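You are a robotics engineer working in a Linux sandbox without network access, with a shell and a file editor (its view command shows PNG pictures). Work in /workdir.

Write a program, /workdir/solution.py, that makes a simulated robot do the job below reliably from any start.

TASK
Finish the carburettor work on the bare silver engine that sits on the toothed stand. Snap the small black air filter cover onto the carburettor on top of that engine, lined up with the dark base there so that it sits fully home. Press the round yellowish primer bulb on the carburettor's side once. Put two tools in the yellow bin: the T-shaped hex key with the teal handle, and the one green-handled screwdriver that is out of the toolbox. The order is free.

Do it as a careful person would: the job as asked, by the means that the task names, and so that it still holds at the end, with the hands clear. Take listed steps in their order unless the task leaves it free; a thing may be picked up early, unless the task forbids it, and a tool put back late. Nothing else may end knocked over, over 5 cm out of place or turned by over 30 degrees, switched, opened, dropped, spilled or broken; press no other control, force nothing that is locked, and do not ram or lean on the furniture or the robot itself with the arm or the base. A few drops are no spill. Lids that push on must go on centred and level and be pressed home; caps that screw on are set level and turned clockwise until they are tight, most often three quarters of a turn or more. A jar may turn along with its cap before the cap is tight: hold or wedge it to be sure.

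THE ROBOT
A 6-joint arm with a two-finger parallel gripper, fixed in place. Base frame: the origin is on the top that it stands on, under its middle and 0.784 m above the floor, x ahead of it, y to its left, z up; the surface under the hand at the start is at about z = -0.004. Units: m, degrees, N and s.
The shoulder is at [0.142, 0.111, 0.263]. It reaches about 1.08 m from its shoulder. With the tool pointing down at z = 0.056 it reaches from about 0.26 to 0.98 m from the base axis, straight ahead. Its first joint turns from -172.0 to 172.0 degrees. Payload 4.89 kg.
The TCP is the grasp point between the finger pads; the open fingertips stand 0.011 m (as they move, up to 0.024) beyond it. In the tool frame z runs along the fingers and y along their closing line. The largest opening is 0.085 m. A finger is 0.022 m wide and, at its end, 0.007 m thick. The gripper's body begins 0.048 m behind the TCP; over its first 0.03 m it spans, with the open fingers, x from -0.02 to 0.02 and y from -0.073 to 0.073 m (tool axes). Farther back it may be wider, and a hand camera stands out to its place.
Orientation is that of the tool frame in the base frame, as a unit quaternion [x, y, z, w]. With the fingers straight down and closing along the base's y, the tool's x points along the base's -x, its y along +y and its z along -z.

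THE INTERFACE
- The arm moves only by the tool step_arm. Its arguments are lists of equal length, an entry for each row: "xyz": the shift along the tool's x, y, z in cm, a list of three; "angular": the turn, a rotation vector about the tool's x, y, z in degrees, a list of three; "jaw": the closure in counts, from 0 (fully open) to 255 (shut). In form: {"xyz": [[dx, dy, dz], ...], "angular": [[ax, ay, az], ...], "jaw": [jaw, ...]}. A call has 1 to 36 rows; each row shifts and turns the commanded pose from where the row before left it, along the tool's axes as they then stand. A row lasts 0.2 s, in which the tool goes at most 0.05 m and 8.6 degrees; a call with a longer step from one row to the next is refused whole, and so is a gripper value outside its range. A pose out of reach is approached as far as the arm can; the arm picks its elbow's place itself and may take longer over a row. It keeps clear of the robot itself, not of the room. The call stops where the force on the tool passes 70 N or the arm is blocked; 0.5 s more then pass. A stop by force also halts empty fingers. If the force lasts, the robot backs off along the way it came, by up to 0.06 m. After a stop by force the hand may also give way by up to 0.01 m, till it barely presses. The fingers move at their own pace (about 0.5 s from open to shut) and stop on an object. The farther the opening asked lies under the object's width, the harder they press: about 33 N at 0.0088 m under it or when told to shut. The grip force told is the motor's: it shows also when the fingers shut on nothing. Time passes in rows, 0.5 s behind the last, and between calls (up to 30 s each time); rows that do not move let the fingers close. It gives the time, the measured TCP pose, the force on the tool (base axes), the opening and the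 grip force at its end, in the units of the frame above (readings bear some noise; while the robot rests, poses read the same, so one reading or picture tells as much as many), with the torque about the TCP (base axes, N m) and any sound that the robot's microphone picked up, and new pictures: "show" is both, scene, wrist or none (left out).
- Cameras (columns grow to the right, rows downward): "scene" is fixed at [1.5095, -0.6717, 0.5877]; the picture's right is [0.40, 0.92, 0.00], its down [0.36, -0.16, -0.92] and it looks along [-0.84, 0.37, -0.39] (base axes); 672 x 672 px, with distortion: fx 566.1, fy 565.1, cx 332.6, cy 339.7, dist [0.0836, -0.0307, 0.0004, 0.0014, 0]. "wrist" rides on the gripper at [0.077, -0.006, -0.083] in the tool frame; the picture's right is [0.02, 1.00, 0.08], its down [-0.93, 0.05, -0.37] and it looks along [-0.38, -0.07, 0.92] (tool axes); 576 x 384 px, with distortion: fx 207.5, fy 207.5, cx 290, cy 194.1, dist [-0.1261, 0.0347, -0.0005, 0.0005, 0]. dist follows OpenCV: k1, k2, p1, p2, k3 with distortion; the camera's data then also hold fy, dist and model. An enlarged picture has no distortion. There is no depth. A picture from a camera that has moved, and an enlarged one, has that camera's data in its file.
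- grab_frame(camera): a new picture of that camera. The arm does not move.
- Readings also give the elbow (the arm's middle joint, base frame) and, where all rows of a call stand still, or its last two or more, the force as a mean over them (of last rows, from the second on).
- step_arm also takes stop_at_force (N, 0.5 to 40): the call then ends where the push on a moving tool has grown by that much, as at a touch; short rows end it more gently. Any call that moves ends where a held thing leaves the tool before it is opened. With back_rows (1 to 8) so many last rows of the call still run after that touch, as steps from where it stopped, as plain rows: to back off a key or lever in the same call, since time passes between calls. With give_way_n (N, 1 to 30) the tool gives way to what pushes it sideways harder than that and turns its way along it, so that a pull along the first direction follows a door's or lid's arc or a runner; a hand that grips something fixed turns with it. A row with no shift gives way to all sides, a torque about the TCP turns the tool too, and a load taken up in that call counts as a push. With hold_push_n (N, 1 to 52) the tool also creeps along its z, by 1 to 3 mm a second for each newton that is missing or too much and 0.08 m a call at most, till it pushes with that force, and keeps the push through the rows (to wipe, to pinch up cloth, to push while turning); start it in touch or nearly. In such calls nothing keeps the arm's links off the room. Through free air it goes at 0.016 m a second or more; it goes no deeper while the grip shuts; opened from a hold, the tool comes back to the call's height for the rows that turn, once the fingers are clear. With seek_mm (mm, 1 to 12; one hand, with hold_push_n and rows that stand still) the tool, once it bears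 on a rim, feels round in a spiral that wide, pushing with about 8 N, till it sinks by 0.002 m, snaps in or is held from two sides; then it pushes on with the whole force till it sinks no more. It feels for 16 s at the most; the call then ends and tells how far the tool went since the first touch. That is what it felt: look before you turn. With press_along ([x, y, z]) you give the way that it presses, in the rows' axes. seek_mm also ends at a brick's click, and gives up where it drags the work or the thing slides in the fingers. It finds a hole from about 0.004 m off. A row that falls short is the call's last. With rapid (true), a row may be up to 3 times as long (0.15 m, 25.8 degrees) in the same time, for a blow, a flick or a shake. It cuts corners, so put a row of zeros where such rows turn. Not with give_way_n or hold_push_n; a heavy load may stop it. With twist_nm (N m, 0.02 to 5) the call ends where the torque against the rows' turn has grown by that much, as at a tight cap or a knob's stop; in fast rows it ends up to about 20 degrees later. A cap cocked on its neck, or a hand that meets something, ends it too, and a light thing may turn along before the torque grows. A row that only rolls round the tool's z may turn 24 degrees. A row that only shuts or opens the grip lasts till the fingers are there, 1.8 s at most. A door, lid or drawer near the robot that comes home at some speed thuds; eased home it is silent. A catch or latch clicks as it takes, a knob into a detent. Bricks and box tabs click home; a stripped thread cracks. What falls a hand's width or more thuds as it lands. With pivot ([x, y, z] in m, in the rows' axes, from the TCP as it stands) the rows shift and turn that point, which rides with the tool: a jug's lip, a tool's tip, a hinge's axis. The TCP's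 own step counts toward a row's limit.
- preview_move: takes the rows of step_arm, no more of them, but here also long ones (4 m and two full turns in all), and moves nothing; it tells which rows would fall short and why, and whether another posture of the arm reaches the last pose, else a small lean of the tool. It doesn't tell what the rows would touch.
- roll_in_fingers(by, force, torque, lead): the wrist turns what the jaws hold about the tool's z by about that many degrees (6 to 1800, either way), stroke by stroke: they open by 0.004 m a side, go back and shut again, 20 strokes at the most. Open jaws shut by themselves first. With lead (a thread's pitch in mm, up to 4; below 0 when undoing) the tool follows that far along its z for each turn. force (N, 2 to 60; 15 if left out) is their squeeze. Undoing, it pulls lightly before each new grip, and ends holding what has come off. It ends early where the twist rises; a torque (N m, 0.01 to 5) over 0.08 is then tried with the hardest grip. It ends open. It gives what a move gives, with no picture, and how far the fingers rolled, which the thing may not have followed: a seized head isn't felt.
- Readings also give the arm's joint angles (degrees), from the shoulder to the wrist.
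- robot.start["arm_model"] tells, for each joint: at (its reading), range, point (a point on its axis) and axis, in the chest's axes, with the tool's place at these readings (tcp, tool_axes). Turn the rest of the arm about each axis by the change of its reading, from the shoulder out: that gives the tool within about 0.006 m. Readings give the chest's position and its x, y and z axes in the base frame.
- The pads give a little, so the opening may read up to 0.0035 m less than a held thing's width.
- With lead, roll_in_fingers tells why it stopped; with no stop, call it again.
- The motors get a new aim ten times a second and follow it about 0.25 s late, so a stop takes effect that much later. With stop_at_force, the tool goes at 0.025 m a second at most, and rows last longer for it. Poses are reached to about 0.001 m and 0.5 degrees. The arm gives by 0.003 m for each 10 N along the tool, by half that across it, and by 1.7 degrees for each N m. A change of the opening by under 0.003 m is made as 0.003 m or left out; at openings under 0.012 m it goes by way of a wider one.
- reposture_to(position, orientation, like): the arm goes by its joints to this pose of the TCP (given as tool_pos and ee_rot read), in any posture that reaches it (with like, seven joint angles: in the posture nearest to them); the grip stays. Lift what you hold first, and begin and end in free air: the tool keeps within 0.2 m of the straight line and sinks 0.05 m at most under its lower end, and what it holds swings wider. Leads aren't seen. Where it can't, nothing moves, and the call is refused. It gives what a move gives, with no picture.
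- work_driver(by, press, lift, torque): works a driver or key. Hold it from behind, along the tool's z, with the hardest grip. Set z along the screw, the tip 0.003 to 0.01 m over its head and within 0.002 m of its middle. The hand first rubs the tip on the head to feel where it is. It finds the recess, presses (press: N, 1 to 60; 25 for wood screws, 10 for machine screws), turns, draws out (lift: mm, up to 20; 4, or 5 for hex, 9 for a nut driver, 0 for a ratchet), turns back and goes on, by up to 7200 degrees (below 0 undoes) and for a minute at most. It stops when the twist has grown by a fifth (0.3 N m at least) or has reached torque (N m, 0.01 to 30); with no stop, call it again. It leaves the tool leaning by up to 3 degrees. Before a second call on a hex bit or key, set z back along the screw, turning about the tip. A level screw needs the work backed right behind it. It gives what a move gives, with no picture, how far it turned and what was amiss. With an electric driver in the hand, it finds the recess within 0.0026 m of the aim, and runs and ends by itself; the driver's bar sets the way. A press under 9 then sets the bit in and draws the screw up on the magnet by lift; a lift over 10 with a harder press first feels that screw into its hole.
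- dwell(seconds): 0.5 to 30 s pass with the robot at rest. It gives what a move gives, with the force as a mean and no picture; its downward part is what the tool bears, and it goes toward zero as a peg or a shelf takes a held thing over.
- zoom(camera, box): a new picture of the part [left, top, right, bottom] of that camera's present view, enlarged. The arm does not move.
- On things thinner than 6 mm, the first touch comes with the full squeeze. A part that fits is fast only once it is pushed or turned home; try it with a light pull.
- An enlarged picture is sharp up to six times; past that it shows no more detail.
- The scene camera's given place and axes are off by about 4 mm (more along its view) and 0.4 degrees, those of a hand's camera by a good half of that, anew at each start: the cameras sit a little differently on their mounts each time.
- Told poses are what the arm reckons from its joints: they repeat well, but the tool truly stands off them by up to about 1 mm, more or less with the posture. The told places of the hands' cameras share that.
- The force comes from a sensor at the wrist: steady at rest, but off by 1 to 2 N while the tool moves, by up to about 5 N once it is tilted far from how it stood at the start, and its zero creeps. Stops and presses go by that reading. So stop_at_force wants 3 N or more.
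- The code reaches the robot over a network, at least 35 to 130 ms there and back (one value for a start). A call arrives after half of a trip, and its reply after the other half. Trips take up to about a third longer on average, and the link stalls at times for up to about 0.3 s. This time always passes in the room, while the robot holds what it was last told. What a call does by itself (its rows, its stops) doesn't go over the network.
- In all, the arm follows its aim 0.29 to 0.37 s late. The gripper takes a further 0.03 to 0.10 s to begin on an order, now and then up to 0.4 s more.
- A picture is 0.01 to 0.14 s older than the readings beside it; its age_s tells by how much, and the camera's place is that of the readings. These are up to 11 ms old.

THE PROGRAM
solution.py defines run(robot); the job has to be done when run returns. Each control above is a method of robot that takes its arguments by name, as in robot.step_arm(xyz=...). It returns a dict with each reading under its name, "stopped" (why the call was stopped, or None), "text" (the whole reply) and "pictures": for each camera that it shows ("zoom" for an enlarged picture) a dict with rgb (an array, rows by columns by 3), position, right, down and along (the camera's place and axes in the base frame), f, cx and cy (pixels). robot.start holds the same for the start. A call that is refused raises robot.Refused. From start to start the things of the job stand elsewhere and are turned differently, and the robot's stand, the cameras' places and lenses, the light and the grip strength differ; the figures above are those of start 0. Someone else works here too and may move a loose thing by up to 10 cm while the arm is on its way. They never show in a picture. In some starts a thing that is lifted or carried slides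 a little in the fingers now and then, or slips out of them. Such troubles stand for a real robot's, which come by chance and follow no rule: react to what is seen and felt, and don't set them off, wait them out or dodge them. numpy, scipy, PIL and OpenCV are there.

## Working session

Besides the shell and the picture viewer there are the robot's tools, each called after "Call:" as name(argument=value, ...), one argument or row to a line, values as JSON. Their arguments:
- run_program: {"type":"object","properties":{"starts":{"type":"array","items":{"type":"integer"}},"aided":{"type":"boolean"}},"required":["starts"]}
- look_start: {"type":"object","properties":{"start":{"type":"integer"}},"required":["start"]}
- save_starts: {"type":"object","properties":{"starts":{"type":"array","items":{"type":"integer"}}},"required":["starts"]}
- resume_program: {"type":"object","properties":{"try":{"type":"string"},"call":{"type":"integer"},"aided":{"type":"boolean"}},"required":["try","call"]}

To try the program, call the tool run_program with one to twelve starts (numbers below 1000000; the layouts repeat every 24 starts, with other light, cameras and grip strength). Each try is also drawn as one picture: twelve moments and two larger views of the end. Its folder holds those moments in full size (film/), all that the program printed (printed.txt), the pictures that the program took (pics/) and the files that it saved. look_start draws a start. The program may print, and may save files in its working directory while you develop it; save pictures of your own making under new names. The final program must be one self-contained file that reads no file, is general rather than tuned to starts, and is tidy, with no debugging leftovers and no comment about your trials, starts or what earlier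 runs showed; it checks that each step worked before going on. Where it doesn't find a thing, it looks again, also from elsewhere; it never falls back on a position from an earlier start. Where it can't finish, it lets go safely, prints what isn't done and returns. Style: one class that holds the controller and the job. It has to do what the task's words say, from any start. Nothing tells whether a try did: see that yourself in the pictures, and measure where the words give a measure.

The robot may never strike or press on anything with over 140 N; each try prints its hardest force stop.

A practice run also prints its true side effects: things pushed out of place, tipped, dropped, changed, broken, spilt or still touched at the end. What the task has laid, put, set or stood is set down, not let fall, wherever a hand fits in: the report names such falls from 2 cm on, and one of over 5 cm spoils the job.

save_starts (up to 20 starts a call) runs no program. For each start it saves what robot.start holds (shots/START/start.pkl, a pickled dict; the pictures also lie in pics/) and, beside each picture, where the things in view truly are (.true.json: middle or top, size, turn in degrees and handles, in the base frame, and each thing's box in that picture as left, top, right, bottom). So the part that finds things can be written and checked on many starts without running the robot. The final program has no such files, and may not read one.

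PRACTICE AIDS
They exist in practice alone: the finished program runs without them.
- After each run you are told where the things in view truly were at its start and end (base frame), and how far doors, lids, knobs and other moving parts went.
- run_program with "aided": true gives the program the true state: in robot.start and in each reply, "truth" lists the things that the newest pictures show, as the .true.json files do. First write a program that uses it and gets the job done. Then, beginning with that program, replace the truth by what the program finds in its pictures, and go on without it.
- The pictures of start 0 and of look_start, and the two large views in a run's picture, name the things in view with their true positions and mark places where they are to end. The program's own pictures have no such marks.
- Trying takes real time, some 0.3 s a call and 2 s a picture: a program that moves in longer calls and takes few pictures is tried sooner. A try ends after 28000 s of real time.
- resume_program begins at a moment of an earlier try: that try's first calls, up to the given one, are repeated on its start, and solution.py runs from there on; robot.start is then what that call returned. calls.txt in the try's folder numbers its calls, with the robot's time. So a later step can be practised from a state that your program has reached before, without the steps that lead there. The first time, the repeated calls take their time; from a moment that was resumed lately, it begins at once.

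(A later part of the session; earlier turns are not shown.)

```bash
cd /workdir && cat src/c_motion.py src/d_cam.py
```

```text
class CarburettorJob:
    """Controller and job. A step that cannot be done raises RuntimeError."""

    def __init__(self, robot):
        self.robot = robot
        self.clicked = self.snapped = False
        self.read(robot.start)
        self.pos, self.rot = self.true_pos, self.true_rot
        self.free_force = self.force
        self.opening = 0.085
        self.table = 0.0
        self.held = None
        self.barred = []
        self.poses, self.known = {}, {}
        self.bin_size = self.bin_home = None
        self.room = self.explained = np.zeros((0, 3))
        self.tree = cKDTree(self.room)
        self.measure_arm(robot.start)
        self.set_up_cameras(robot.start["pictures"])

    # ------------------------------------------------------------ arm model

    def measure_arm(self, start):
        model = start["arm_model"]
        point, left = np.array(model["point"]), np.array(model["axis"][1])
        self.shoulder = point[0] + start["chest position"]
        self.offsets = (point - point[0]) @ left
        flat = point - np.outer(self.offsets, left)
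        self.upper, self.fore = np.linalg.norm(flat[3] - flat[1]), np.linalg.norm(flat[4] - flat[3])
        self.hand = point[5, 2] - model["tcp"][2]
        self.link = np.linalg.norm((point[6] - point[5])[:2])

    def joints(self, pos, rot):
        """Pan, lift, bend, pitch, swing and roll for tool poses; NaN where they are out of reach."""
        z = rot[..., 2]
        wrist = pos - self.hand * z - self.shoulder
        with np.errstate(invalid="ignore"):
            pan = heading(wrist) - np.arcsin(self.offsets[5] / np.hypot(wrist[..., 0], wrist[..., 1]))
            out = np.stack([np.cos(pan), np.sin(pan), 0 * pan], -1)
            left = np.cross(UP, out)
            link = unit(np.cross(z, left))
            end = wrist - self.link * link
            u, v = np.sum(end * out, -1), end[..., 2]
            bend = np.arccos((u * u + v * v - self.upper ** 2 - self.fore ** 2) / (2 * self.upper * self.fore))
        lift = np.arctan2(v, u) + np.arctan2(self.fore * np.sin(bend), self.upper + self.fore * np.cos(bend))
        pitch = np.arctan2(link[..., 2], np.sum(link * out, -1))
        swing = np.arcsin(np.sum(z * left, -1))
        roll = np.arctan2(np.sum(rot[..., 1] * link, -1), -np.sum(rot[..., 0] * link, -1))
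        return np.stack([pan, lift, bend, pitch, swing, roll], -1)

    def in_range(self, q):
        """Which postures lie well within the joints' ranges, clear of the mast and of those that went wrong."""
        pan, _, bend, _, _, roll = np.moveaxis(np.degrees(q), -1, 0)
        allowed = (pan > -107) & (pan < 70) & (bend > 14) & (bend < 156) & (abs(roll) < 168)
        for barred in self.barred:
            allowed &= np.linalg.norm((q - barred) * JOINT_SWEEP, axis=-1) > 0.02
        return allowed

    def posture(self, q):
        """Tool position and axes, elbow, forearm's end and the arm's left for joint values."""
        pan, lift, bend, pitch, swing, roll = np.moveaxis(q[..., None], -2, 0)
        out = np.concatenate([np.cos(pan), np.sin(pan), 0 * pan], -1)
        left = np.cross(UP, out)

        def raised(angle):
            return np.cos(angle) * out + np.sin(angle) * UP

        elbow = self.shoulder + self.upper * raised(lift)
        end = elbow + self.fore * raised(lift - bend)
        link = raised(pitch)
        z = np.cos(swing) * raised(pitch - np.pi / 2) + np.sin(swing) * left
        x = -np.cos(roll) * link - np.sin(roll) * np.cross(z, link)
        pos = end + self.offsets[5] * left + self.link * link + self.hand * z
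        return pos, np.stack([x, np.cross(z, x), z], -1), elbow, end, left

    def arm_balls(self, q):
        """Centres and radii of balls that cover the arm's links."""
        pos, rot, elbow, end, left = self.posture(q)
        upper, fore, wrist = (self.offsets[i] * left for i in (1, 3, 5))
        neck = pos - self.hand * rot[..., 2]
        housing = elbow + 0.05 * (self.shoulder - elbow)
        links = [((self.shoulder + elbow) / 2 + upper, housing + upper, 0.076, 6),
                 (housing + 0.7 * upper, housing + 1.33 * upper, 0.08, 4),
                 (elbow + fore, elbow + upper, 0.06, 5),
                 (elbow + fore, elbow + 0.14 * (end - elbow) + fore, 0.06, 3),
                 (elbow + fore, end + fore, 0.042, 16),
                 (end - 2 * fore, end + wrist, 0.056, 5),
                 (end + wrist, neck, 0.058, 3),
                 (neck, pos - 0.125 * rot[..., 2], 0.043, 6)]
        centres = np.concatenate([np.linspace(a, b, n, axis=-2) for a, b, _, n in links], -2)
        return centres, np.concatenate([[radius] * n for _, _, radius, n in links])

    def hand_balls(self, opening):
        """Balls (x, y, z, radius in the tool frame) that cover the gripper and its camera."""
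        half, tip = opening / 2 / MM, tip_reach(opening) / MM
        knuckle = np.interp(half, [0, 17, 43], [54, 59, 62]), np.interp(half, [0, 17, 43], [-68, -76, -90])
        side = [(x, half + 6, tip - back, 7) for x in (-5, 5) for back in (7, 19, 31)]
        side += [(0, half + 8, tip - 46, 15), (0, 22, -68, 21), (0, 22, -90, 22), (-41, 7, -95, 15), (-41, 7, -112, 15)]
        side += [(0, y, z, 8) for y, z in np.linspace((half + 24, tip - 50), knuckle, 6)]
        side += [(24, 14, -115, 15), (-24, 14, -115, 15)]
        side = np.array(side) * MM
        camera = self.eye - 0.018 * self.eye_axes[:, 2]
        return np.vstack([side, side * [1, -1, 1, 1], [*camera, 0.022], [0.052, 0, -0.118, 0.012]])

    def body(self, opening=None, hold=None):
        """Balls that cover the hand and what it holds."""
        hold = hold or self.held
        balls = self.hand_balls(self.width if opening is None else opening)
        if hold is None:
            return balls
        return np.vstack([balls, np.c_[hold.pos + hold.balls[:, :3] @ hold.rot.T, hold.balls[:, 3]]])

    def gap(self, centres, radii):
        """Least free distance (up to 4 cm) between each set of balls and the obstacles."""
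        distance = self.tree.query(centres, distance_upper_bound=0.04 + np.max(radii))[0]
        return np.minimum((distance - radii).min(-1), 0.04)

    def clearance(self, q, balls, passing=False):
        """Free distance round the arm and round balls that ride with the tool; -1 for postures that won't do."""
        result = np.full(q.shape[:-1], -1.0)
        ok = self.in_range(q) | passing
        pos, rot = self.posture(q[ok])[:2]
        hand = pos[:, None] + balls[:, :3] @ rot.swapaxes(1, 2)
        arm, radii = self.arm_balls(q[ok])
        over_table = (arm[..., 2] - radii).min(-1) - self.table
        result[ok] = np.minimum.reduce([self.gap(hand, balls[:, 3]), self.gap(arm, radii + 0.005), over_table])
        return result

    def rank(self, pos, rot, cost, balls, way, wanted=0.012, least=0.0, count=1):
        """The cheapest poses that are clear, also along a way from them: their indices and costs with crowding."""
        way = np.broadcast_to(way, pos.shape)
        order = np.flatnonzero(self.in_range(self.joints(pos, rot)) & self.in_range(self.joints(pos + way, rot)))
        order = order[np.argsort(cost[order], kind="stable")]
        total = np.full(len(pos), np.inf)
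        for first in range(0, len(order), 600):
            live = order[first:first + 600]
            if np.sum(total < cost[live[0]]) >= count:
                break
            free = np.full(len(live), wanted)
            for share in np.linspace(0, 1, 2 + int(np.linalg.norm(way[live], axis=1).max() / 0.025)):
                free = np.minimum(free, self.clearance(self.joints(pos[live] + share * way[live], rot[live]), balls))
                live, free = live[free > least], free[free > least]
            total[live] = cost[live] + (1 - free / wanted) ** 2
        best = np.argsort(total)[:min(count, np.isfinite(total).sum())]
        return best, total[best]

    # ------------------------------------------------------------ moving

    def read(self, reply):
        self.reply = reply
        self.true_pos = np.array(reply["tool_pos"])
        self.true_rot = Rotation.from_quat(reply["ee_rot"]).as_matrix()
        self.force = np.array(reply.get("mean force", reply["contact_force"]))
        self.width = reply["width"]
        heard = str(reply.get("heard"))
        self.clicked |= "click" in heard
        if "snap" in heard or "pop" in heard:
            self.snapped = heard.rfind("snap") > heard.rfind("pop")

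    def rows(self, poses):
        """The arguments of step_arm that lead from the commanded pose through these poses."""
        steps = list(zip([(self.pos, self.rot)] + poses, poses))
        jaw = int(np.clip(round(255 - self.opening / 0.085 * 255), 0, 255))
        return dict(xyz=[(100 * a[1].T @ (b[0] - a[0])).tolist() for a, b in steps],
                    angular=[Rotation.from_matrix(a[1].T @ b[1]).as_rotvec(degrees=True).tolist() for a, b in steps],
                    jaw=[jaw] * len(steps))

    def send(self, poses, **options):
        """Go through the poses, a row each. Returns why the arm stopped, or None."""
        for first in range(0, len(poses), 36):
            part = poses[first:first + 36]
            self.read(self.robot.step_arm(**self.rows(part), **options))
            astray = np.linalg.norm(self.true_pos - part[-1][0]) > 0.008 + 0.0004 * np.linalg.norm(self.force)
            stop = self.reply["stopped"] or astray and "the arm fell short"
            if "leant on" in self.reply["text"] and part[-1][0][2] <= self.pos[2]:
                stop = "the arm touched something"
                self.barred.append(self.joints(self.true_pos, self.true_rot))
            self.pos, self.rot = (self.true_pos, self.true_rot) if stop else part[-1]
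            if self.held and self.width < 0.3 * self.held.width:
                name, self.held = self.held.kind.name, None
                self.lose(name)
                raise RuntimeError(f"the {name} slipped out of the fingers")
            if stop:
                return stop
        return None

    def rest(self, rows=2):
        return self.send([(self.pos, self.rot)] * rows)

    def set_jaw(self, opening):
        self.opening = opening
        return self.rest(1)

    def slide(self, pos, rot=None, step=0.02, settle=1, **options):
        """Move the tool along a straight line."""
        twist = Rotation.from_matrix(self.rot.T @ (self.rot if rot is None else rot)).as_rotvec()
        count = int(np.ceil(max(np.linalg.norm(pos - self.pos) / step, np.linalg.norm(twist) / 0.1, 1)))
        shares = list(np.arange(1, count + 1) / count) + [1] * settle
        return self.send([(self.pos + s * (pos - self.pos), self.rot @ turn(s * twist)) for s in shares], **options)

    def press_on(self, way, force, limit, step=1.5 * MM):
        """Edge along a way until it takes so much force. Tells whether it did before the limit."""
        for _ in range(int(limit / step) + 1):
            if (self.free_force - self.force) @ way > force:
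                return True
            if self.slide(self.pos + step * way, settle=2):
                break
        return False

    def trim(self, pos, rot):
        """Go to a pose nearby and take out what the servos leave over."""
        self.slide(pos, rot, step=0.01, settle=3)
        for _ in range(2):
            if np.linalg.norm(pos - self.true_pos) > 0.4 * MM:
                self.slide(self.pos + pos - self.true_pos, settle=3)

    def route(self, goal):
        """A way through joint space to the goal: the most direct one that keeps clear, else the clearest."""
        start = self.joints(self.pos, self.rot)

        def hub(q, height, radius):
            pos, rot = self.posture(q)[:2]
            out = (pos - self.shoulder) * FLAT
            out *= np.clip(np.linalg.norm(out), 0.36, radius) / np.linalg.norm(out)
            upright = self.joints(self.shoulder * FLAT + out + max(height, pos[2]) * UP, hand_axes(0))
            return np.r_[upright[:5], q[5]]

        ways = [[start, goal]]
        for height, radius in ((0.25, 0.85), (0.4, 0.78), (0.4, 0.62), (0.5, 0.7), (0.5, 0.5)):
            a, b = hub(start, height, radius), hub(goal, height, radius)
            ways += [[start, a, goal], [start, b, goal], [start, a, b, goal]]
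        best = (-np.inf, None, 0)
        for way in (way for way in ways if np.isfinite(way).all()):
            q = along_line(np.array(way) * JOINT_SWEEP, 0.012) / JOINT_SWEEP
            free = self.clearance(q, self.body(), passing=True)
            steps = np.arange(len(q))
            wanted = np.minimum.reduce([free[0] + 0.002 * steps, free[-1] + 0.002 * steps[::-1], 0.035 + 0 * steps])
            merit = (free - wanted).min()
            if merit > best[0]:
                best = (merit, q, (free - np.minimum(wanted, 0.003)).min())
            if merit > -0.002:
                break
        return best[1] if best[2] > -0.004 else None

    def travel(self, pos, rot):
        """Go to a pose round the obstacles."""
        goal = self.joints(pos, rot)
        q = self.route(goal) if self.in_range(goal) else None
        if q is None:
            raise RuntimeError("no clear way for the arm")
        places, axes = self.posture(q)[:2]
        turns = Rotation.from_matrix(axes[:-1].swapaxes(1, 2) @ axes[1:]).magnitude()
        pace = 0.7 if self.held else 1.0
        cost = np.r_[0, np.cumsum(np.maximum(np.linalg.norm(np.diff(places, axis=0), axis=1) / 0.045, turns / 0.135))]
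        count = int(np.ceil(cost[-1] / pace)) + 2
        speed = np.minimum(np.minimum(np.arange(1, count + 1), np.arange(count, 0, -1)), 3)
        at = np.cumsum(speed) / speed.sum() * cost[-1]
        poses = list(zip(*self.posture(np.stack([np.interp(at, cost, joint) for joint in q.T], -1))[:2]))
        stop = self.send(poses + 2 * poses[-1:])
        if stop:
            self.barred.append(goal)
            raise RuntimeError(f"stopped on the way: {stop}")
        self.free_force = self.force

    # ------------------------------------------------------------ looking

    def set_up_cameras(self, pictures):
        self.lens = pictures["wrist"]
        self.mount = np.zeros(6)
        view, scene = make_view(self.lens), make_view(pictures["scene"])
        self.eye, self.eye_axes = self.rot.T @ (view.pos - self.pos), self.rot.T @ view.axes
        self.views, self.scans, self.news = [scene], [], {}
        watched = on_level(scene, scene.centre, 0.1)
        self.bearing = heading(unit((watched - self.shoulder) * FLAT) + unit((self.pos - self.shoulder) * FLAT))
        self.stations = list(np.radians(np.arange(-85, 81, 30)))

    def hand_view(self, picture):
        """A view of the hand's camera, with the part that the gripper hides marked."""
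        view = make_view(picture)
        riding = SimpleNamespace(f=view.f, centre=view.centre, pos=self.eye, axes=self.eye_axes)
        half, tip = self.width / 2, tip_reach(self.width)
        boxes = [block([-0.022, 0.022], [-0.08, 0.08], [-0.07, -0.048])]
        for side in (1, -1):
            boxes += [block([-0.013, 0.013], side * (half + np.array([-0.002, 0.016])), [tip - 0.04, tip + 0.002]),
                      block([-0.02, 0.02], side * (half + np.array([-0.002, 0.036])), [-0.06, tip - 0.034])]
        for box in boxes:
            cv2.fillConvexPoly(view.open, cv2.convexHull(project(remounted(riding, self.mount), box).astype(np.int32)), 0)
        return remounted(view, self.mount)

    def picture(self):
        return self.hand_view(self.robot.grab_frame(camera="wrist")["pictures"]["wrist"])

    def close_up(self, point, half):
        """An enlarged view of what lies round a point."""
        local = ((point[:3] - self.true_pos) @ self.true_rot - self.eye) @ self.eye_axes
        flat = local[:2] / local[2]
        flat *= np.polyval([self.lens["dist"][1], self.lens["dist"][0], 1], flat @ flat)
        size = np.array(self.lens["rgb"].shape[1::-1])
        middle = np.clip(flat * self.lens["f"] + [self.lens["cx"], self.lens["cy"]], 0, size)
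        box = np.clip(middle + np.array([[-1], [1]]) * half * self.lens["f"] / local[2], 0, size)
        return self.hand_view(self.robot.zoom(camera="wrist", box=box.astype(int).ravel().tolist())["pictures"]["zoom"])

    def look_at(self, point, distance, yaw=None):
        """Bring the hand's camera over a point, as steeply as the arm can; with a yaw, about that way round."""
        point = point[:3]
        yaws, lean, side, aim, farther = block(np.radians(range(0, 360, 20)), np.arange(0, 0.9, 0.2), (0, -0.9, 0.9),
                                               (-0.2, 0.1, -0.45), (1, 1.3)).T
        rot = turn(lean[:, None] * about_z(heading(point - self.shoulder) + side - np.pi / 2)[..., 0]) @ hand_axes(yaws)
        sight = unit(rot[..., 2] + aim[:, None] * rot[..., 0])
        pos = point - sight * distance * farther[:, None] - rot @ self.eye
        twist = abs(self.joints(pos, rot)[:, 5] - self.joints(self.pos, self.rot)[5])
        cost = 2 * np.arccos(np.minimum(-sight[:, 2], 0.98)) + lean + 2 * farther
        cost += 9 * abs(aim - 0.1) if self.held else 2 * abs(aim + 0.2)
        cost += 0.1 * twist if yaw is None else np.arccos(np.cos(yaws - yaw))
        cost += 3 * (self.gap(point - sight[:, None] * np.arange(0.08, distance, 0.02)[:, None], 0.02) < 0)
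        for best in self.rank(pos, rot, cost, self.body(None if self.held else 0.085), 0, 0.03, 0.01, 4)[0]:
            if self.route(self.joints(pos[best], rot[best])) is not None:
                self.travel(pos[best], rot[best])
                if not self.held and self.opening < 0.085:
                    self.set_jaw(0.085)
                return True
        return False

    def scan(self):
        """Two pictures from a few centimetres apart, for the map of the room."""
        step = 0.045 * self.rot @ self.eye_axes[:, 0]
        free = self.clearance(self.joints(self.pos + [step, -step], np.stack([self.rot] * 2)), self.body())
        side = 1 if free[0] >= min(free[1], 0.02) else -1
        pair = [self.picture()]
        self.views.append(pair[0])
        if free.max() > 0.005:
            self.slide(self.pos + side * step, step=0.046, settle=2)
            pair.append(self.picture())
            self.scans.append(stereo(*pair[::side]))
            self.room = standing(self.scans, self.table)
            self.map_obstacles()
        return pair

    def survey(self, within=np.pi):
        """Scan the nearest part of the bench that has not been looked at. Tells whether there was one."""
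        bearing = min(self.stations, key=lambda angle: abs(angle - self.bearing), default=np.inf)
        if abs(bearing - self.bearing) > within:
            return False
        self.stations.remove(bearing)
        for radius, lean in sorted([(0.45, 0), (0.74, 0.15)], key=lambda at: abs(at[0] - apart(self.pos, self.shoulder))):
            pos, rot = self.shoulder * FLAT + about_z(bearing) @ [radius, 0, 0.48], hand_axes(bearing + np.pi, -lean)
            goal = self.joints(pos, rot)
            if self.in_range(goal) and self.route(goal) is not None:
                self.travel(pos, rot)
                self.scan()
        return True

    def note(self, kind, pose):
        """Remember where a thing is, and the points that it takes up."""
        if kind is BIN:
            points = BIN.walls * MM * self.bin_size / BIN.size
            space = block(*(np.linspace(-half, half, 16) for half in self.bin_size[:2] / 2 + 0.01), np.arange(0, 0.2, 0.02))
            for name in self.in_bin():
                old, tool = self.poses[BIN.name], self.poses[name]
                move = np.r_[pose[:3], pose[3] - old[3]]
                self.poses[name] = np.r_[placed(tool[:3] - old[:3], move), tool[3] + move[3]]
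                self.known[name] = placed(self.known[name] - old[:3], move)
        elif kind is BASE:
            space = points = ENGINE
        else:
            ways = unit(block((-1, 0, 1), (-1, 0, 1), (0.01, 1)))
            space = points = MM * np.vstack(kind.balls[:, None, :3] + kind.balls[:, None, 3:] * ways)
        self.poses[kind.name], self.known[kind.name] = pose, placed(points, pose)
        self.explained = np.vstack([self.explained, placed(space, pose)])
        self.map_obstacles()

    def lose(self, name):
        """Forget where a thing was; it is to be sought under the hand first."""
        self.known.pop(name, None)
        self.poses[name] = np.r_[self.true_pos[:2], self.table, 0]
        self.news[name] = len(self.views)

    def map_obstacles(self, without=None):
        """Obstacles are the things whose shape is known, and the scanned points where none of them has been."""
        room = self.room[cKDTree(self.explained).query(self.room, distance_upper_bound=0.018)[0] > 0.018]
        moved = without or self.held and self.held.kind
        skipped = [moved and moved.name] + (self.in_bin() if moved is BIN else [])
        self.tree = cKDTree(np.vstack([room, *(self.known[name] for name in self.known if name not in skipped)]))

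    def in_bin(self):
        return [name for name in (KEY.name, DRIVER.name) if name in self.known and self.over_bin(self.poses[name])]

    def over_bin(self, points, margin=0.0):
        if BIN.name not in self.known:
            return np.zeros(points.shape[:-1], bool)
        pose = self.poses[BIN.name]
        return (abs((points[..., :3] - pose[:3]) @ about_z(pose[3])) < self.bin_size / 2 + margin)[..., :2].all(-1)

    def ground(self, spot, radius):
        """Heights over the bench of the scanned points round a spot."""
        return np.hstack([[], *(scan.points[apart(scan.points, spot) < radius, 2] - self.table for scan in self.scans)])

    def on_bare_bench(self, spot):
        heights = self.ground(spot, 0.08)
        return self.over_bin(spot) or len(heights) < 20 or np.mean(abs(heights) < 0.014) > 0.35 * np.mean(heights < 0.1)

    # ------------------------------------------------------------ finding

    def sightings(self, kind):
        """Places where the pictures so far suggest that a thing is, the likeliest first."""
        last = self.poses.get(kind.name)
        if last is not None:
            yield last
        views = self.views[self.news.get(kind.name, 0):]
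        if kind is BASE:
            heights = self.room[:, 2] - self.table
            tall, tops = self.room[heights > 0.2], self.room[(heights > 0.26) & (heights < 0.33)]
            for top in tops[np.argsort(-cKDTree(tall).query_ball_point(tops, 0.09, return_length=True))]:
                yield np.median(tops[apart(tops, top) < 0.08], axis=0)
        elif kind is COVER:
            around = np.r_[(self.poses.get(BASE.name, self.pos) if last is None else last)[:2], self.table]
            steep = [view for view in views if view.axes[2, 2] < -0.6]
            for reach in (0.3, 0.7) if steep else ():
                yield from filter(self.on_bare_bench, search_edges(steep, kind.plan, around, reach, 0.0025)[:3])
        else:
            seen = [patch for view in views for patch in patches(view, kind, self.table) if apart(patch[1], self.shoulder) < 1.35]
            merits = [sum(1 - misfit for misfit, other in seen if apart(other, spot) < 0.4 * kind.patch[0]) - own
                      - (0 if last is None else 5 * apart(spot, last)) for own, spot in seen]
            spots = [seen[index][1] for index in np.argsort(merits)[::-1]]
            yield from spots if kind is BIN else filter(self.on_bare_bench, spots)

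    def locate(self, kind, spot, reach=0.06):
        """A thing's pose near a spot from one close-up, or None if it is not there."""
        if kind is BASE:
            view = self.close_up(spot, 0.05 + reach / 2)
            for guess in search_edges([view], kind.marks, spot[:3], reach, 0.001)[:1]:
                pose, merit = fit_base(view, guess)
                log("base", pose, merit)
                if merit > 0.85:
                    self.base_view = view
                    return pose
            return None
        view = self.close_up(spot, reach + (0.045 if kind is COVER else 0.07))
        guesses = [spot] if kind.name in self.known and reach < 0.05 else []
        for guess in guesses + search_edges([view], kind.plan if kind is COVER else kind.marks, spot[:3], reach, 0.0014)[:3]:
            values, merit = fit_edges([view], kind, lambda points, v: placed(points, np.insert(v, 2, spot[2])),
                                      guess[[0, 1, 3]], [1, 1, 20], [1.2, 0.6] if kind is COVER else [2.5, 1.4, 0.7])
            pose = np.insert(values, 2, spot[2])
            share = 1 if kind is COVER else coloured(sample(view.rgb, project(view, placed(kind.handle * MM, pose))[None]),
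                                                     GREEN_OR_TEAL if self.over_bin(pose) else kind.colour).mean()
            log(kind.name, pose, merit, share)
            if merit > (0.85 if kind is COVER else 0.6) and share > 0.35:
                return pose
        return None

    def locate_bin(self, views, spot):
        """The bin's pose from views that show it whole, or None; its size is measured the first time."""
        for _, guess in sorted(patches(views[0], BIN, self.table), key=lambda patch: apart(patch[1], spot))[:1]:
            new = self.bin_size is None
            pose, size, merit = fit_bin(views, guess, BIN.size if new else self.bin_size, 0.05 if new else 0.002)
            log("bin", pose, size, merit)
            if merit > 0.45:
                self.bin_size = size
                return pose
        return None

    def find(self, kind):
        """Look for a thing until a close look confirms it."""
        tried = []
        for _ in range(12):
            spot = next((spot for spot in self.sightings(kind) if sum(apart(spot, old) < 0.04 for old in tried) < 1 + len(tried) // 4), None)
            if spot is None or len(tried) % 3 == 2:
                self.views.append(make_view(self.robot.grab_frame(camera="scene")["pictures"]["scene"]))
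                self.survey(1.7)
            tried.append(self.shoulder if spot is None else spot)
            distance = 0.43 if kind is BIN else 0.24 if kind is BASE else 0.3
            if spot is None or not self.look_at(spot + (0.04 * np.r_[UP, 0] if kind is BIN else 0), distance, None if len(tried) < 4 else 2.0 * len(tried)):
                continue
            pair = self.scan()
            pose = self.locate_bin(pair, spot) if kind is BIN else self.locate(kind, spot, 0.06 if kind is BASE else 0.085)
            if pose is not None and (kind in (BIN, BASE) or self.on_bare_bench(pose)):
                self.note(kind, pose)
                return pose
        raise LookupError(f"the {kind.name} is nowhere to be seen")

    def calibrate(self):
        """Find how the hand's camera really sits from the carburettor's base, seen from several sides."""
        pose = self.find(BASE)
        corners = block((-0.03, 0.03), (-0.03, 0.03), [0])
        shots = [(self.base_view, project(self.base_view, placed(corners, pose)))]
        for twist in (-1.8, 0, 1.8):
            if self.look_at(pose, 0.15, heading(self.shoulder - pose[:3]) + twist):
                seen = self.locate(BASE, pose, 0.02)
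                if seen is not None:
                    shots.append((self.base_view, project(self.base_view, placed(corners, seen))))

        def misses(v):
            off = [(project(remounted(view, v[4:]), placed(corners, v[:4])) - pixels) * np.linalg.norm(view.pos - pose[:3]) / view.f
                   for view, pixels in shots]
            return np.r_[np.ravel(off) / 0.0003, v[4:] / [0.002, 0.002, 0.003, 0.004, 0.004, 0.004]]

        best = least_squares(misses, np.r_[pose, self.mount], loss="soft_l1", f_scale=2, x_scale=MM).x
        log("mount", best[4:] * 1000, "res", abs(misses(best)).max())
        self.mount = best[4:]
        self.note(BASE, best[:4])

    def feel_bench(self):
        """Touch the bench at a free spot: that gives its height, and how far along the hand the camera sits."""
        radius, bearing = block(np.arange(0.45, 0.8, 0.04), self.bearing + np.arange(-0.7, 0.71, 0.1)).T
        spots = self.shoulder * FLAT + radius[:, None] * about_z(bearing)[..., 0] + self.table * UP
        rot = hand_axes(bearing + np.pi)
        rough = np.array([2 - np.mean(np.r_[abs(self.ground(spot, 0.09)) < 0.012, np.zeros(20)]) for spot in spots])
        for kind in (KEY, DRIVER):
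            rough += 0.03 / (0.01 + apart(spots, next(self.sightings(kind), self.shoulder)))
        for best in self.rank(spots + 0.025 * UP, rot, 3 * rough, self.body(0.085), 0.15 * UP, 0.04, 0.02)[0]:
            seen = self.poses[BASE.name][2] - BASE.height
            self.travel(spots[best] + 0.1 * UP, rot[best])
            self.opening = 0
            self.slide(spots[best] * FLAT + (seen + tip_reach(0) + 0.012) * UP, settle=3)
            if self.press_on(-UP, 3, 0.024, 2 * MM):
                self.table = self.true_pos[2] - tip_reach(0)
                self.mount[:3] += (seen - self.table) * self.eye_axes[2]
                self.note(BASE, self.poses[BASE.name] + (self.table - seen) * np.r_[UP, 0])
            log("table", seen, self.table)
            self.slide(self.pos + 0.1 * UP, step=0.04, settle=0)
```

```bash
cd /workdir && cat src/e_handle.py src/f_job.py src/z_main.py src/y_log.py x1.py mk.sh
```

```text
    # ------------------------------------------------------------ handling

    def holds(self, kind, pose, count):
        """Ways to grip a thing that lies at a pose, the best first. A hold gives the thing's frame in the tool frame."""
        if kind is BIN:
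            x, y, z = self.bin_size / MM * [0.5, 0.5, 1] - [3, 3, 0]
            grips = [(side * x, share * y, 90, 4, 0.6 * abs(share), z - 26) for side, share in block((-1, 1), np.linspace(-0.7, 0.7, 5))]
            grips += [(share * x, -y, 0, 4, 0.3, 0.56 * z - 25) for share in (-0.4, 0, 0.4)]
            balls = np.c_[BIN.walls[::7] * self.bin_size / BIN.size, np.full(len(BIN.walls[::7]), 8)]
        else:
            grips, balls = [(*grip, 2) for grip in kind.grips], kind.balls
        flip, pitch, roll = np.radians(block((0, 180), range(-60, 61, 6), range(-kind.cant, kind.cant + 1, 8))).T
        slant = abs(np.sin(roll))
        self.map_obstacles(without=None if kind is BIN else kind)
        found = []
        for x, y, way, width, cost, height in grips:
            width, rot = width * MM, hand_axes(np.radians(way) + flip, pitch, roll)
            opening = width + (0.03 if kind is BIN else 0.014 if kind is COVER else 0.018)
            pad = block(np.linspace(-11, 11, 9), [0], np.linspace(-20, 0, 9)) * MM + tip_reach(width) * UP
            pad = pad @ rot.swapaxes(1, 2)
            touching = pad[..., 2:] < pad[..., 2:].min(1, keepdims=True) + 0.01
            pos = [x * MM, y * MM, 0] - (pad * touching).sum(1) / touching.sum(1)
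            pos[:, 2] = height * MM - pad[..., 2].min(1) + slant * (width + SNUG) / 2
            rise = np.outer(slant * (opening - width - SNUG) / 2, UP)
            body = self.hand_balls(opening)
            bulky = body[body[:, 3] > 0.0075]
            aloft = np.flatnonzero(((pos + rise)[:, 2:] + rot[:, 2] @ bulky[:, :3].T - bulky[:, 3]).min(1) > 0.005)
            best, totals = self.rank(placed(pos + rise, pose)[aloft], about_z(pose[3]) @ rot[aloft],
                                     (cost + 1.2 * abs(pitch) + 3 * abs(roll))[aloft], body, HOVER * UP, least=-0.002, count=count)
            for i, total in zip(aloft[best], totals):
                fork = 0.003 + 0.023 * slant[i] if kind is BIN and slant[i] else 0  # shut fingers would tip the bin
                found.append(SimpleNamespace(kind=kind, pos=-pos[i] @ rot[i], rot=rot[i].T, balls=balls * MM, width=width,
                                             opening=opening, closing=fork, rise=rise[i], cost=total))
        self.map_obstacles(without=kind)
        return sorted(found, key=lambda hold: hold.cost)[:count]

    @staticmethod
    def hand_for(hold, pose):
        """The tool's position and axes that bring a held thing to a pose."""
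        rot = about_z(pose[..., 3]) @ hold.rot.T
        return pose[..., :3] - rot @ hold.pos, rot

    def take(self, hold):
        """Grip a thing, after a last look from just over it."""
        kind = hold.kind
        pose = self.poses[kind.name]
        pos, rot = self.hand_for(hold, pose)
        self.map_obstacles()
        if self.clearance(self.joints(pos + HOVER * UP, rot)[None], self.body())[0] < 0.005:
            self.set_jaw(hold.opening)
        self.travel(pos + HOVER * UP, rot)
        seen = self.check_bin() if kind is BIN else self.locate(kind, pose, 0.02)
        if seen is None or apart(seen, pose) > 0.01 or np.cos(seen[3] - pose[3]) < 0.98:
            raise RuntimeError(f"the {kind.name} is no longer where it was")
        self.note(kind, seen)
        pos, rot = self.hand_for(hold, seen)
        self.opening = hold.opening
        self.slide(pos + HOVER * UP, rot, settle=2)
        if self.slide(pos + hold.rise, step=0.005, stop_at_force=6) and self.true_pos[2] > pos[2] + 0.005:
            self.barred.append(self.joints(pos, rot))
            raise RuntimeError(f"the fingers met something over the {kind.name}")
        self.set_jaw(hold.width + SNUG + hold.closing)
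        self.trim(pos, rot)
        self.set_jaw(hold.closing)
        self.rest()
        log("gripped", kind.name, self.width, self.force, self.reply["gripper_force"], self.true_pos - pos)
        if not max(0.3 * hold.width, hold.width - 0.008) < self.width < hold.width + hold.closing + 0.01:
            self.set_jaw(hold.opening)
            raise RuntimeError(f"the fingers missed the {kind.name}")
        self.held, hold.source = hold, seen
        self.map_obstacles()

    def lift(self, height):
        """Rise by up to so much, as far as the arm reaches."""
        heights = np.linspace(0.005, height, 12)
        reached = self.joints(self.pos + heights[:, None] * UP, np.stack([self.rot] * len(heights)))[:, 2] > 0.2
        self.slide(self.pos + heights[reached].max(initial=0.005) * UP, settle=0)

    def put_down(self, pos, slack=0.012):
        """Lower the held thing to about pos until it is borne, and open the fingers."""
        hold = self.held
        if not self.slide(pos + 0.006 * UP, step=0.005, settle=2, stop_at_force=7) or self.true_pos[2] < pos[2] + slack:
            self.press_on(-UP, 5, self.true_pos[2] - pos[2] + 0.008)
        log("put down", hold.kind.name, self.true_pos - pos, self.force)
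        if self.true_pos[2] > pos[2] + slack:
            raise RuntimeError(f"the {hold.kind.name} met something on its way down")
        self.release()

    def release(self):
        hold, self.held = self.held, None
        rot = self.true_rot @ hold.rot
        self.note(hold.kind, np.r_[self.true_pos + self.true_rot @ hold.pos, heading(rot[:, 0])])
        self.slide(self.true_pos + 0.5 * MM * UP, settle=0)
        self.set_jaw(hold.opening if hold.kind is BIN else self.width + RELEASE)

    def berth(self, hold):
        """The best tool pose for setting a held tool on the bin's floor, as position, axes and cost; or None."""
        yaw, tip, roll = block(np.radians(range(0, 360, 10)), (0, -0.12, 0.12, -0.24, 0.24), (0, -0.15, 0.15)).T
        rot = about_z(yaw) @ turn(np.c_[roll, tip, 0 * tip]) @ hold.rot.T
        balls = self.body(hold.width + RELEASE, hold)
        centres, radii = balls[:, :3] @ rot.swapaxes(1, 2), balls[:, 3:]
        height = BIN.floor - (centres - radii)[..., 2].min(1)
        fall = height + rot[:, 2] @ (hold.pos + hold.rot @ np.r_[hold.kind.grips[0][:2], 8] * MM) - 0.008 - BIN.floor
        under = (centres - radii)[..., 2:] + height[:, None, None] - 0.012
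        inner = self.bin_size[:2] / 2 - 0.008
        low = np.where(under < self.bin_size[2] * np.array([1, 0.56]), radii - centres[..., :2], -1).max(1) - inner
        high = inner - np.where(under < self.bin_size[2], radii + centres[..., :2], -1).max(1)
        play = (high - low) / 2
        x, y, index = block(np.linspace(-1, 1, 5), np.linspace(-1, 1, 7), np.flatnonzero((fall < 0.015) & (play > 0).all(1))).T
        index, pose = index.astype(int), self.poses[BIN.name]
        pos = placed(np.c_[(low + play)[index] + np.c_[x, y] * np.maximum(play[index] - 0.006, 0), height[index]], pose)
        cost = (60 * fall + abs(roll) + abs(tip) + np.maximum(1 - play.min(1) / 0.008, 0))[index] + 0.1 * (x ** 2 + y ** 2)
        rot = about_z(pose[3]) @ rot[index]
        for best, total in zip(*self.rank(pos, rot, cost, balls, (self.bin_size[2] + 0.02) * UP, 0.01, -0.002)):
            return pos[best], rot[best], total
        return None

    def check_bin(self):
        """The bin's pose if its outline is still where it was, else None."""
        view, pose = self.picture(), self.poses[BIN.name]

        def place(points):
            return placed(points * self.bin_size / BIN.size, pose)

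        outline = project(view, place(visible_edges(BIN, view, place).mean(1)))
        off = ndimage.map_coordinates(yellow_depth(view, pose), outline.T[::-1], order=1)
        log("check bin", len(off), np.mean(abs(off) < 0.006), np.mean(abs(off) < 0.009))
        return pose if np.sum(abs(off) < 0.009) >= 0.6 * len(off) else None

    def shift(self, kind, goals, cost):
        """Move a thing, just over the bench, to the cheapest of some poses that it can get to."""
        rise = (0.002 if kind is BIN else 0.012) * UP
        plans = []
        for hold in self.holds(kind, self.poses[kind.name], 60):
            start = self.hand_for(hold, self.poses[kind.name])[0]
            pos, rot = self.hand_for(hold, goals)
            for best, total in zip(*self.rank(pos + rise, rot, cost, self.body(hold.opening, hold), start - pos, 0.015, -0.002)):
                if self.in_range(self.joints(pos[best] + HOVER * UP, rot[best])):
                    plans.append((total + hold.cost, hold, pos[best], rot[best]))
            if len(plans) == 4:
                break
        if not plans:
            raise RuntimeError(f"the {kind.name} cannot be moved from where it is")
        _, hold, pos, rot = min(plans, key=lambda plan: plan[0])
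        log("shift", kind.name, -hold.pos @ hold.rot, hold.cost, rot[:, 2], "by", pos - self.hand_for(hold, self.poses[kind.name])[0], _)
        self.take(hold)
        self.slide(self.pos + rise, settle=0)
        self.slide(pos + rise, rot, step=0.012)
        if kind is BIN:
            self.slide(self.pos - rise)
            self.release()
        else:
            self.put_down(pos)
        self.lift(HOVER)

    def draw_nearer(self, kind):
        """Shift a thing to free bench nearby where an upright hand can work over it."""
        pose = self.poses[kind.name]
        length, way = block(np.arange(0.04, 0.3, 0.02), np.radians(range(0, 360, 15))).T
        goals = pose + np.c_[length[:, None] * about_z(way)[..., 0], 0 * way]
        reach = 0.07 if kind is BIN else 0.05
        round_goal = goals[:, None, :3] + block((-reach, reach), (-reach, reach), [0]) @ about_z(pose[3]).T * 0.7
        bench = np.vstack([scan.points[abs(scan.points[:, 2] - self.table) < 0.015] for scan in self.scans])
        good = (cKDTree(bench).query(round_goal)[0] < 0.04).all(1)
        self.map_obstacles(without=kind)
        free = np.full(len(goals), 0.03)
        for height in (0.05, 0.18):
            pos = round_goal + height * UP
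            rot = hand_axes(heading(self.shoulder - pos).ravel()).reshape(*pos.shape, 3)
            free = np.minimum(free, self.clearance(self.joints(pos, rot), self.hand_balls(0.03)).min(1))
        good &= free > 0
        cost = 4 * length - 15 * free
        for name in set(self.known) - {kind.name, *self.in_bin()}:
            others = cKDTree(self.known[name][:, :2])
            gaps = others.query((goals - pose)[:, None, :2] + self.known[kind.name][::9, :2])[0].min(1)
            cost += 8 * np.maximum(0.09 - gaps, 0)
        self.shift(kind, goals[good], cost[good])

    # ------------------------------------------------------------ the job

    def get_bearings(self):
        while self.survey(0.8):
            self.table += np.median([height for height in self.ground(self.pos, 0.4) if abs(height) < 0.03] or [0])
        self.bearing = heading(next(self.sightings(BASE), self.pos) - self.shoulder)
        while self.survey(0.6):
            pass
        self.calibrate()
        self.feel_bench()

    def best_hold(self, kind, pose, goal, limit=np.inf):
        """The hold that is cheapest for a thing at a pose and for its goal together; None if all cost over the limit."""
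        best = None
        for hold in self.holds(kind, pose, 150):
            if hold.cost < limit - 0.1 and (end := goal(hold)) and hold.cost + end[2] < limit:
                best, limit = hold, hold.cost + end[2]
        log("plan", kind.name, limit, best and (best.cost, -best.pos @ best.rot, best.rot[2]))
        self.map_obstacles()
        return best

    def pick_up(self, kind, goal):
        """Take a thing with a hold that suits its goal; what lies too awkwardly for that is drawn nearer first."""
        for _ in range(2):
            if not self.held:
                hold = self.best_hold(kind, self.find(kind), goal)
                if hold:
                    self.take(hold)
                    self.lift(HOVER)
                else:
                    self.draw_nearer(kind)
        end = self.held and goal(self.held)
        if not end:
            raise RuntimeError(f"no way to bring the {kind.name} to its place")
        return end[:2]

    def fetch_bin(self, kind):
        """Draw the bin nearer if the hand cannot get down into it with a tool, however handy that lies."""
        if BIN.name not in self.known:
            self.find(BIN)
        handy = np.r_[self.shoulder + [0.5, 0, 0.15], np.pi / 2]
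        if not self.held and not self.best_hold(kind, handy, self.berth, 1.5):
            for other in (KEY, DRIVER, COVER):
                if other.name not in self.known:
                    self.find(other)
            pose = self.find(BIN)
            if self.bin_home is None:
                self.bin_home = pose
            self.draw_nearer(BIN)
            self.find(BIN)

    def stow(self, kind):
        """Set a tool down in the bin."""
        self.fetch_bin(kind)
        pos, rot = self.pick_up(kind, self.berth)
        log("berth", (pos - self.poses[BIN.name][:3]) @ about_z(self.poses[BIN.name][3]), np.degrees(heading(rot[:, 0]) - self.poses[BIN.name][3]), rot[:, 2])
        self.travel(pos + (self.bin_size[2] + 0.02) * UP, rot)
        if self.check_bin() is None:
            self.find(BIN)
            raise RuntimeError("the bin is no longer where it was")
        self.put_down(pos)
        self.lift(self.bin_size[2] + 0.02)
        self.find(BIN)
        seen = self.locate(kind, self.poses[kind.name], 0.03)
        if seen is not None:
            self.note(kind, seen)
        if not self.over_bin(self.poses[kind.name]):
            raise RuntimeError(f"the {kind.name} does not lie in the bin")

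    def bin_astray(self):
        pose = self.find(BIN)
        log("astray", pose - self.bin_home)
        return apart(pose, self.bin_home) > 0.03 or np.cos(pose[3] - self.bin_home[3]) < 0.95

    def put_bin_back(self):
        if self.bin_home is not None and self.bin_astray():
            goals = self.bin_home + block((-0.012, 0, 0.012), (-0.012, 0, 0.012), [0], [0])
            self.shift(BIN, goals, 20 * apart(goals, self.bin_home))
            if self.bin_astray():
                raise RuntimeError("the bin is not back in its place")

    def press_bulb(self):
        """Push the bulb in once with the side of the shut fingers."""
        base = self.poses[BASE.name]
        inward = -about_z(base[3])[:, 0]
        flip, lean = block((0, np.pi), np.radians(range(-40, 41, 4))).T
        rot = about_z(base[3]) @ hand_axes(flip, 0, lean)
        pos = placed(BULB_TIP, base) - 0.011 * inward - 0.016 * rot[..., 2]
        cost = abs(lean) + 0.02 * abs(self.joints(pos, rot)[:, 5] - self.joints(self.pos, self.rot)[5])
        cost += np.maximum(0.5 - self.joints(pos, rot)[:, 2], 0)
        for best in self.rank(pos - 0.008 * inward, rot, cost, self.body(0), 0.05 * UP)[0]:
            pos, rot = pos[best], rot[best]
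            self.set_jaw(0)
            self.travel(pos - 0.008 * inward + 0.05 * UP, rot)
            if self.slide(pos - 0.008 * inward, step=0.005, settle=3, stop_at_force=5):
                raise RuntimeError("the fingers met something beside the bulb")
            self.free_force, self.clicked = self.force, False
            self.slide(pos + (BULB_STROKE + 3.5 * MM) * inward, step=MM, settle=3)
            for _ in range(3):
                if not self.clicked:
                    self.slide(self.pos + MM * inward, settle=3)
            push = (self.free_force - self.force) @ inward
            log("bulb", self.clicked, push, (self.true_pos - pos) @ inward, lean[best])
            self.slide(pos - 0.008 * inward, step=0.004, settle=0)
            self.lift(0.05)
            if self.clicked or push > 3:
                return
        self.find(BASE)
        raise RuntimeError("the fingers did not get to the bulb")

    def seating(self, hold):
        """The tool pose that sets the held cover on its base, as position, axes and cost; or None."""
        pos, rot = self.hand_for(hold, self.poses[BASE.name] + SEAT)
        cost = np.maximum(0.5 - self.joints(pos, rot)[2:3], 0)
        for total in self.rank(pos[None] + 0.015 * UP, rot[None], cost, self.hand_balls(hold.opening), 0.025 * UP)[1]:
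            return pos, rot, total
        return None

    def sight_cover(self, height=None):
        """Correct the hold by where the cover's screw is seen; the cover is level, at a height if that is known."""
        pose = np.r_[self.true_pos + self.true_rot @ self.held.pos, heading(self.true_rot @ self.held.rot[:, 0])]
        pose[2] = pose[2] if height is None else height
        screw = placed(SCREW.place, pose)
        view = self.close_up(screw, 0.03)
        for guess in search_edges([view], SCREW.marks, screw, 0.018, 0.0003)[:1]:
            seen, merit = fit_edges([view], SCREW, lambda points, v: placed(points, np.r_[v, screw[2], pose[3]]), guess[:2], [1, 1], [0.4, 0.25])
            log("screw", (np.r_[seen, screw[2]] - screw) @ about_z(pose[3]) * 1000, merit)
            if merit > 0.6:
                self.held.pos = (pose[:3] + np.r_[seen - screw[:2], 0] - self.true_pos) @ self.true_rot

    def push_home(self, height, most):
        """Push the held cover down, with at most so much force, past its catch at this height of the tool."""
        for _ in range(20):
            past = self.snapped or self.true_pos[2] < height - MM
            if (self.force - self.free_force)[2] > (18 if past else most) or self.true_pos[2] < height - 0.01:
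                break
            self.slide(self.pos - 2.5 * MM * UP, settle=2)
            log("push", (self.true_pos[2] - height) * 1000, self.force - self.free_force, self.snapped)

    def fit_cover(self):
        """Set the cover on its base and snap it home. Off centre it only comes to rest on the rim, without a sound."""
        _, rot = self.pick_up(COVER, self.seating)
        base = self.poses[BASE.name]
        seen = self.locate(BASE, base, 0.02) if self.look_at(base, 0.16, heading(rot[:, 0])) else None
        base = self.find(BASE) if seen is None else seen
        self.note(BASE, base)
        pos, rot = self.hand_for(self.held, base + SEAT)
        self.travel(pos + 0.03 * UP, rot)
        self.sight_cover()
        for x, y, most in AIMS:
            pos = self.hand_for(self.held, base + SEAT)[0] + about_z(base[3]) @ [x, y, 0] * MM
            if not self.snapped:
                self.trim(pos + 0.008 * UP, rot)
            self.push_home(pos[2], most)
            if self.snapped:
                self.release()
                self.lift(HOVER)
                break
            self.sight_cover(base[2])
            self.slide(self.pos * FLAT + (self.true_pos[2] + 0.002) * UP, step=0.005)
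            if not self.snapped:
                self.slide(self.pos + 0.008 * UP)
        if not self.snapped:
            raise RuntimeError("the cover has not snapped on")

    def let_go(self):
        """Set a held thing back where it was taken."""
        if self.held:
            pos, rot = self.hand_for(self.held, self.held.source)
            self.travel(pos + HOVER * UP, rot)
            self.put_down(pos, slack=0.05)
            self.lift(HOVER)

    def attempt(self, step):
        """Do a step, with new tries after a mishap. Tells whether it got done."""
        for count in range(6):
            try:
                if count:
                    self.lift(np.clip(self.table + 0.2 - self.pos[2], 0.03, 0.16))
                if count in (0, 3):
                    self.let_go()
                step()
                return True
            except (RuntimeError, self.robot.Refused) as mishap:
                print(f"Trying again: {mishap}.")
            except LookupError as missing:
                print(f"Giving up for now: {missing}.")
                break
        return False

    def run(self):
        steps = {"pressing the primer bulb": self.press_bulb,
                 "putting the hex key into the bin": lambda: self.stow(KEY),
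                 "putting the screwdriver into the bin": lambda: self.stow(DRIVER),
                 "putting the bin back": self.put_bin_back,
                 "snapping the air filter cover on": self.fit_cover}
        if self.attempt(self.get_bearings):
            steps = {name: step for name, step in steps.items() if not self.attempt(step)}
        self.attempt(lambda: self.lift(0.08))
        for name in steps:
            print(f"Not done: {name}.")


def run(robot):
    CarburettorJob(robot).run()


np.set_printoptions(suppress=True, precision=4, linewidth=200)
import sys, builtins
LOG = sys.stdout if "mont" in globals() else open("log.txt", "w")
def print(*a, **k):
    builtins.print(*a, **k)
    if not k and LOG is not sys.stdout: log("!!", *a)
def log(*a):
    print(f"[{Rec.n}]", *[np.round(x, 4) if isinstance(x, (float, np.floating, list)) and not (isinstance(x, list) and x and isinstance(x[0], str)) else x for x in a], file=LOG, flush=True)


class Rec:
    n = 0
    def __init__(s, robot):
        s.robot, s.start, s.Refused, s.calls = robot, robot.start, robot.Refused, []
    def __getattr__(s, name):
        def call(**kw):
            Rec.n += 1
            r = getattr(s.robot, name)(**kw)
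            s.calls.append((name, kw, r))
            return r
        return call
    def save(s):
        import pickle
        pickle.dump(dict(start=s.start, calls=s.calls), open("rec.pkl", "wb"))


def recorded(main):
    def go(robot):
        r = Rec(robot)
        try:
            main(r)
        finally:
            r.save()
    return go
@recorded
def run(robot):
    CarburettorJob(robot).run()
#!/bin/bash
# usage: mk.sh [main-file]
cd /workdir; cat src/[a-w]_*.py src/y_log.py ${1:-src/z_main.py} > solution.py; python -c "import ast;ast.parse(open('solution.py').read())"
```

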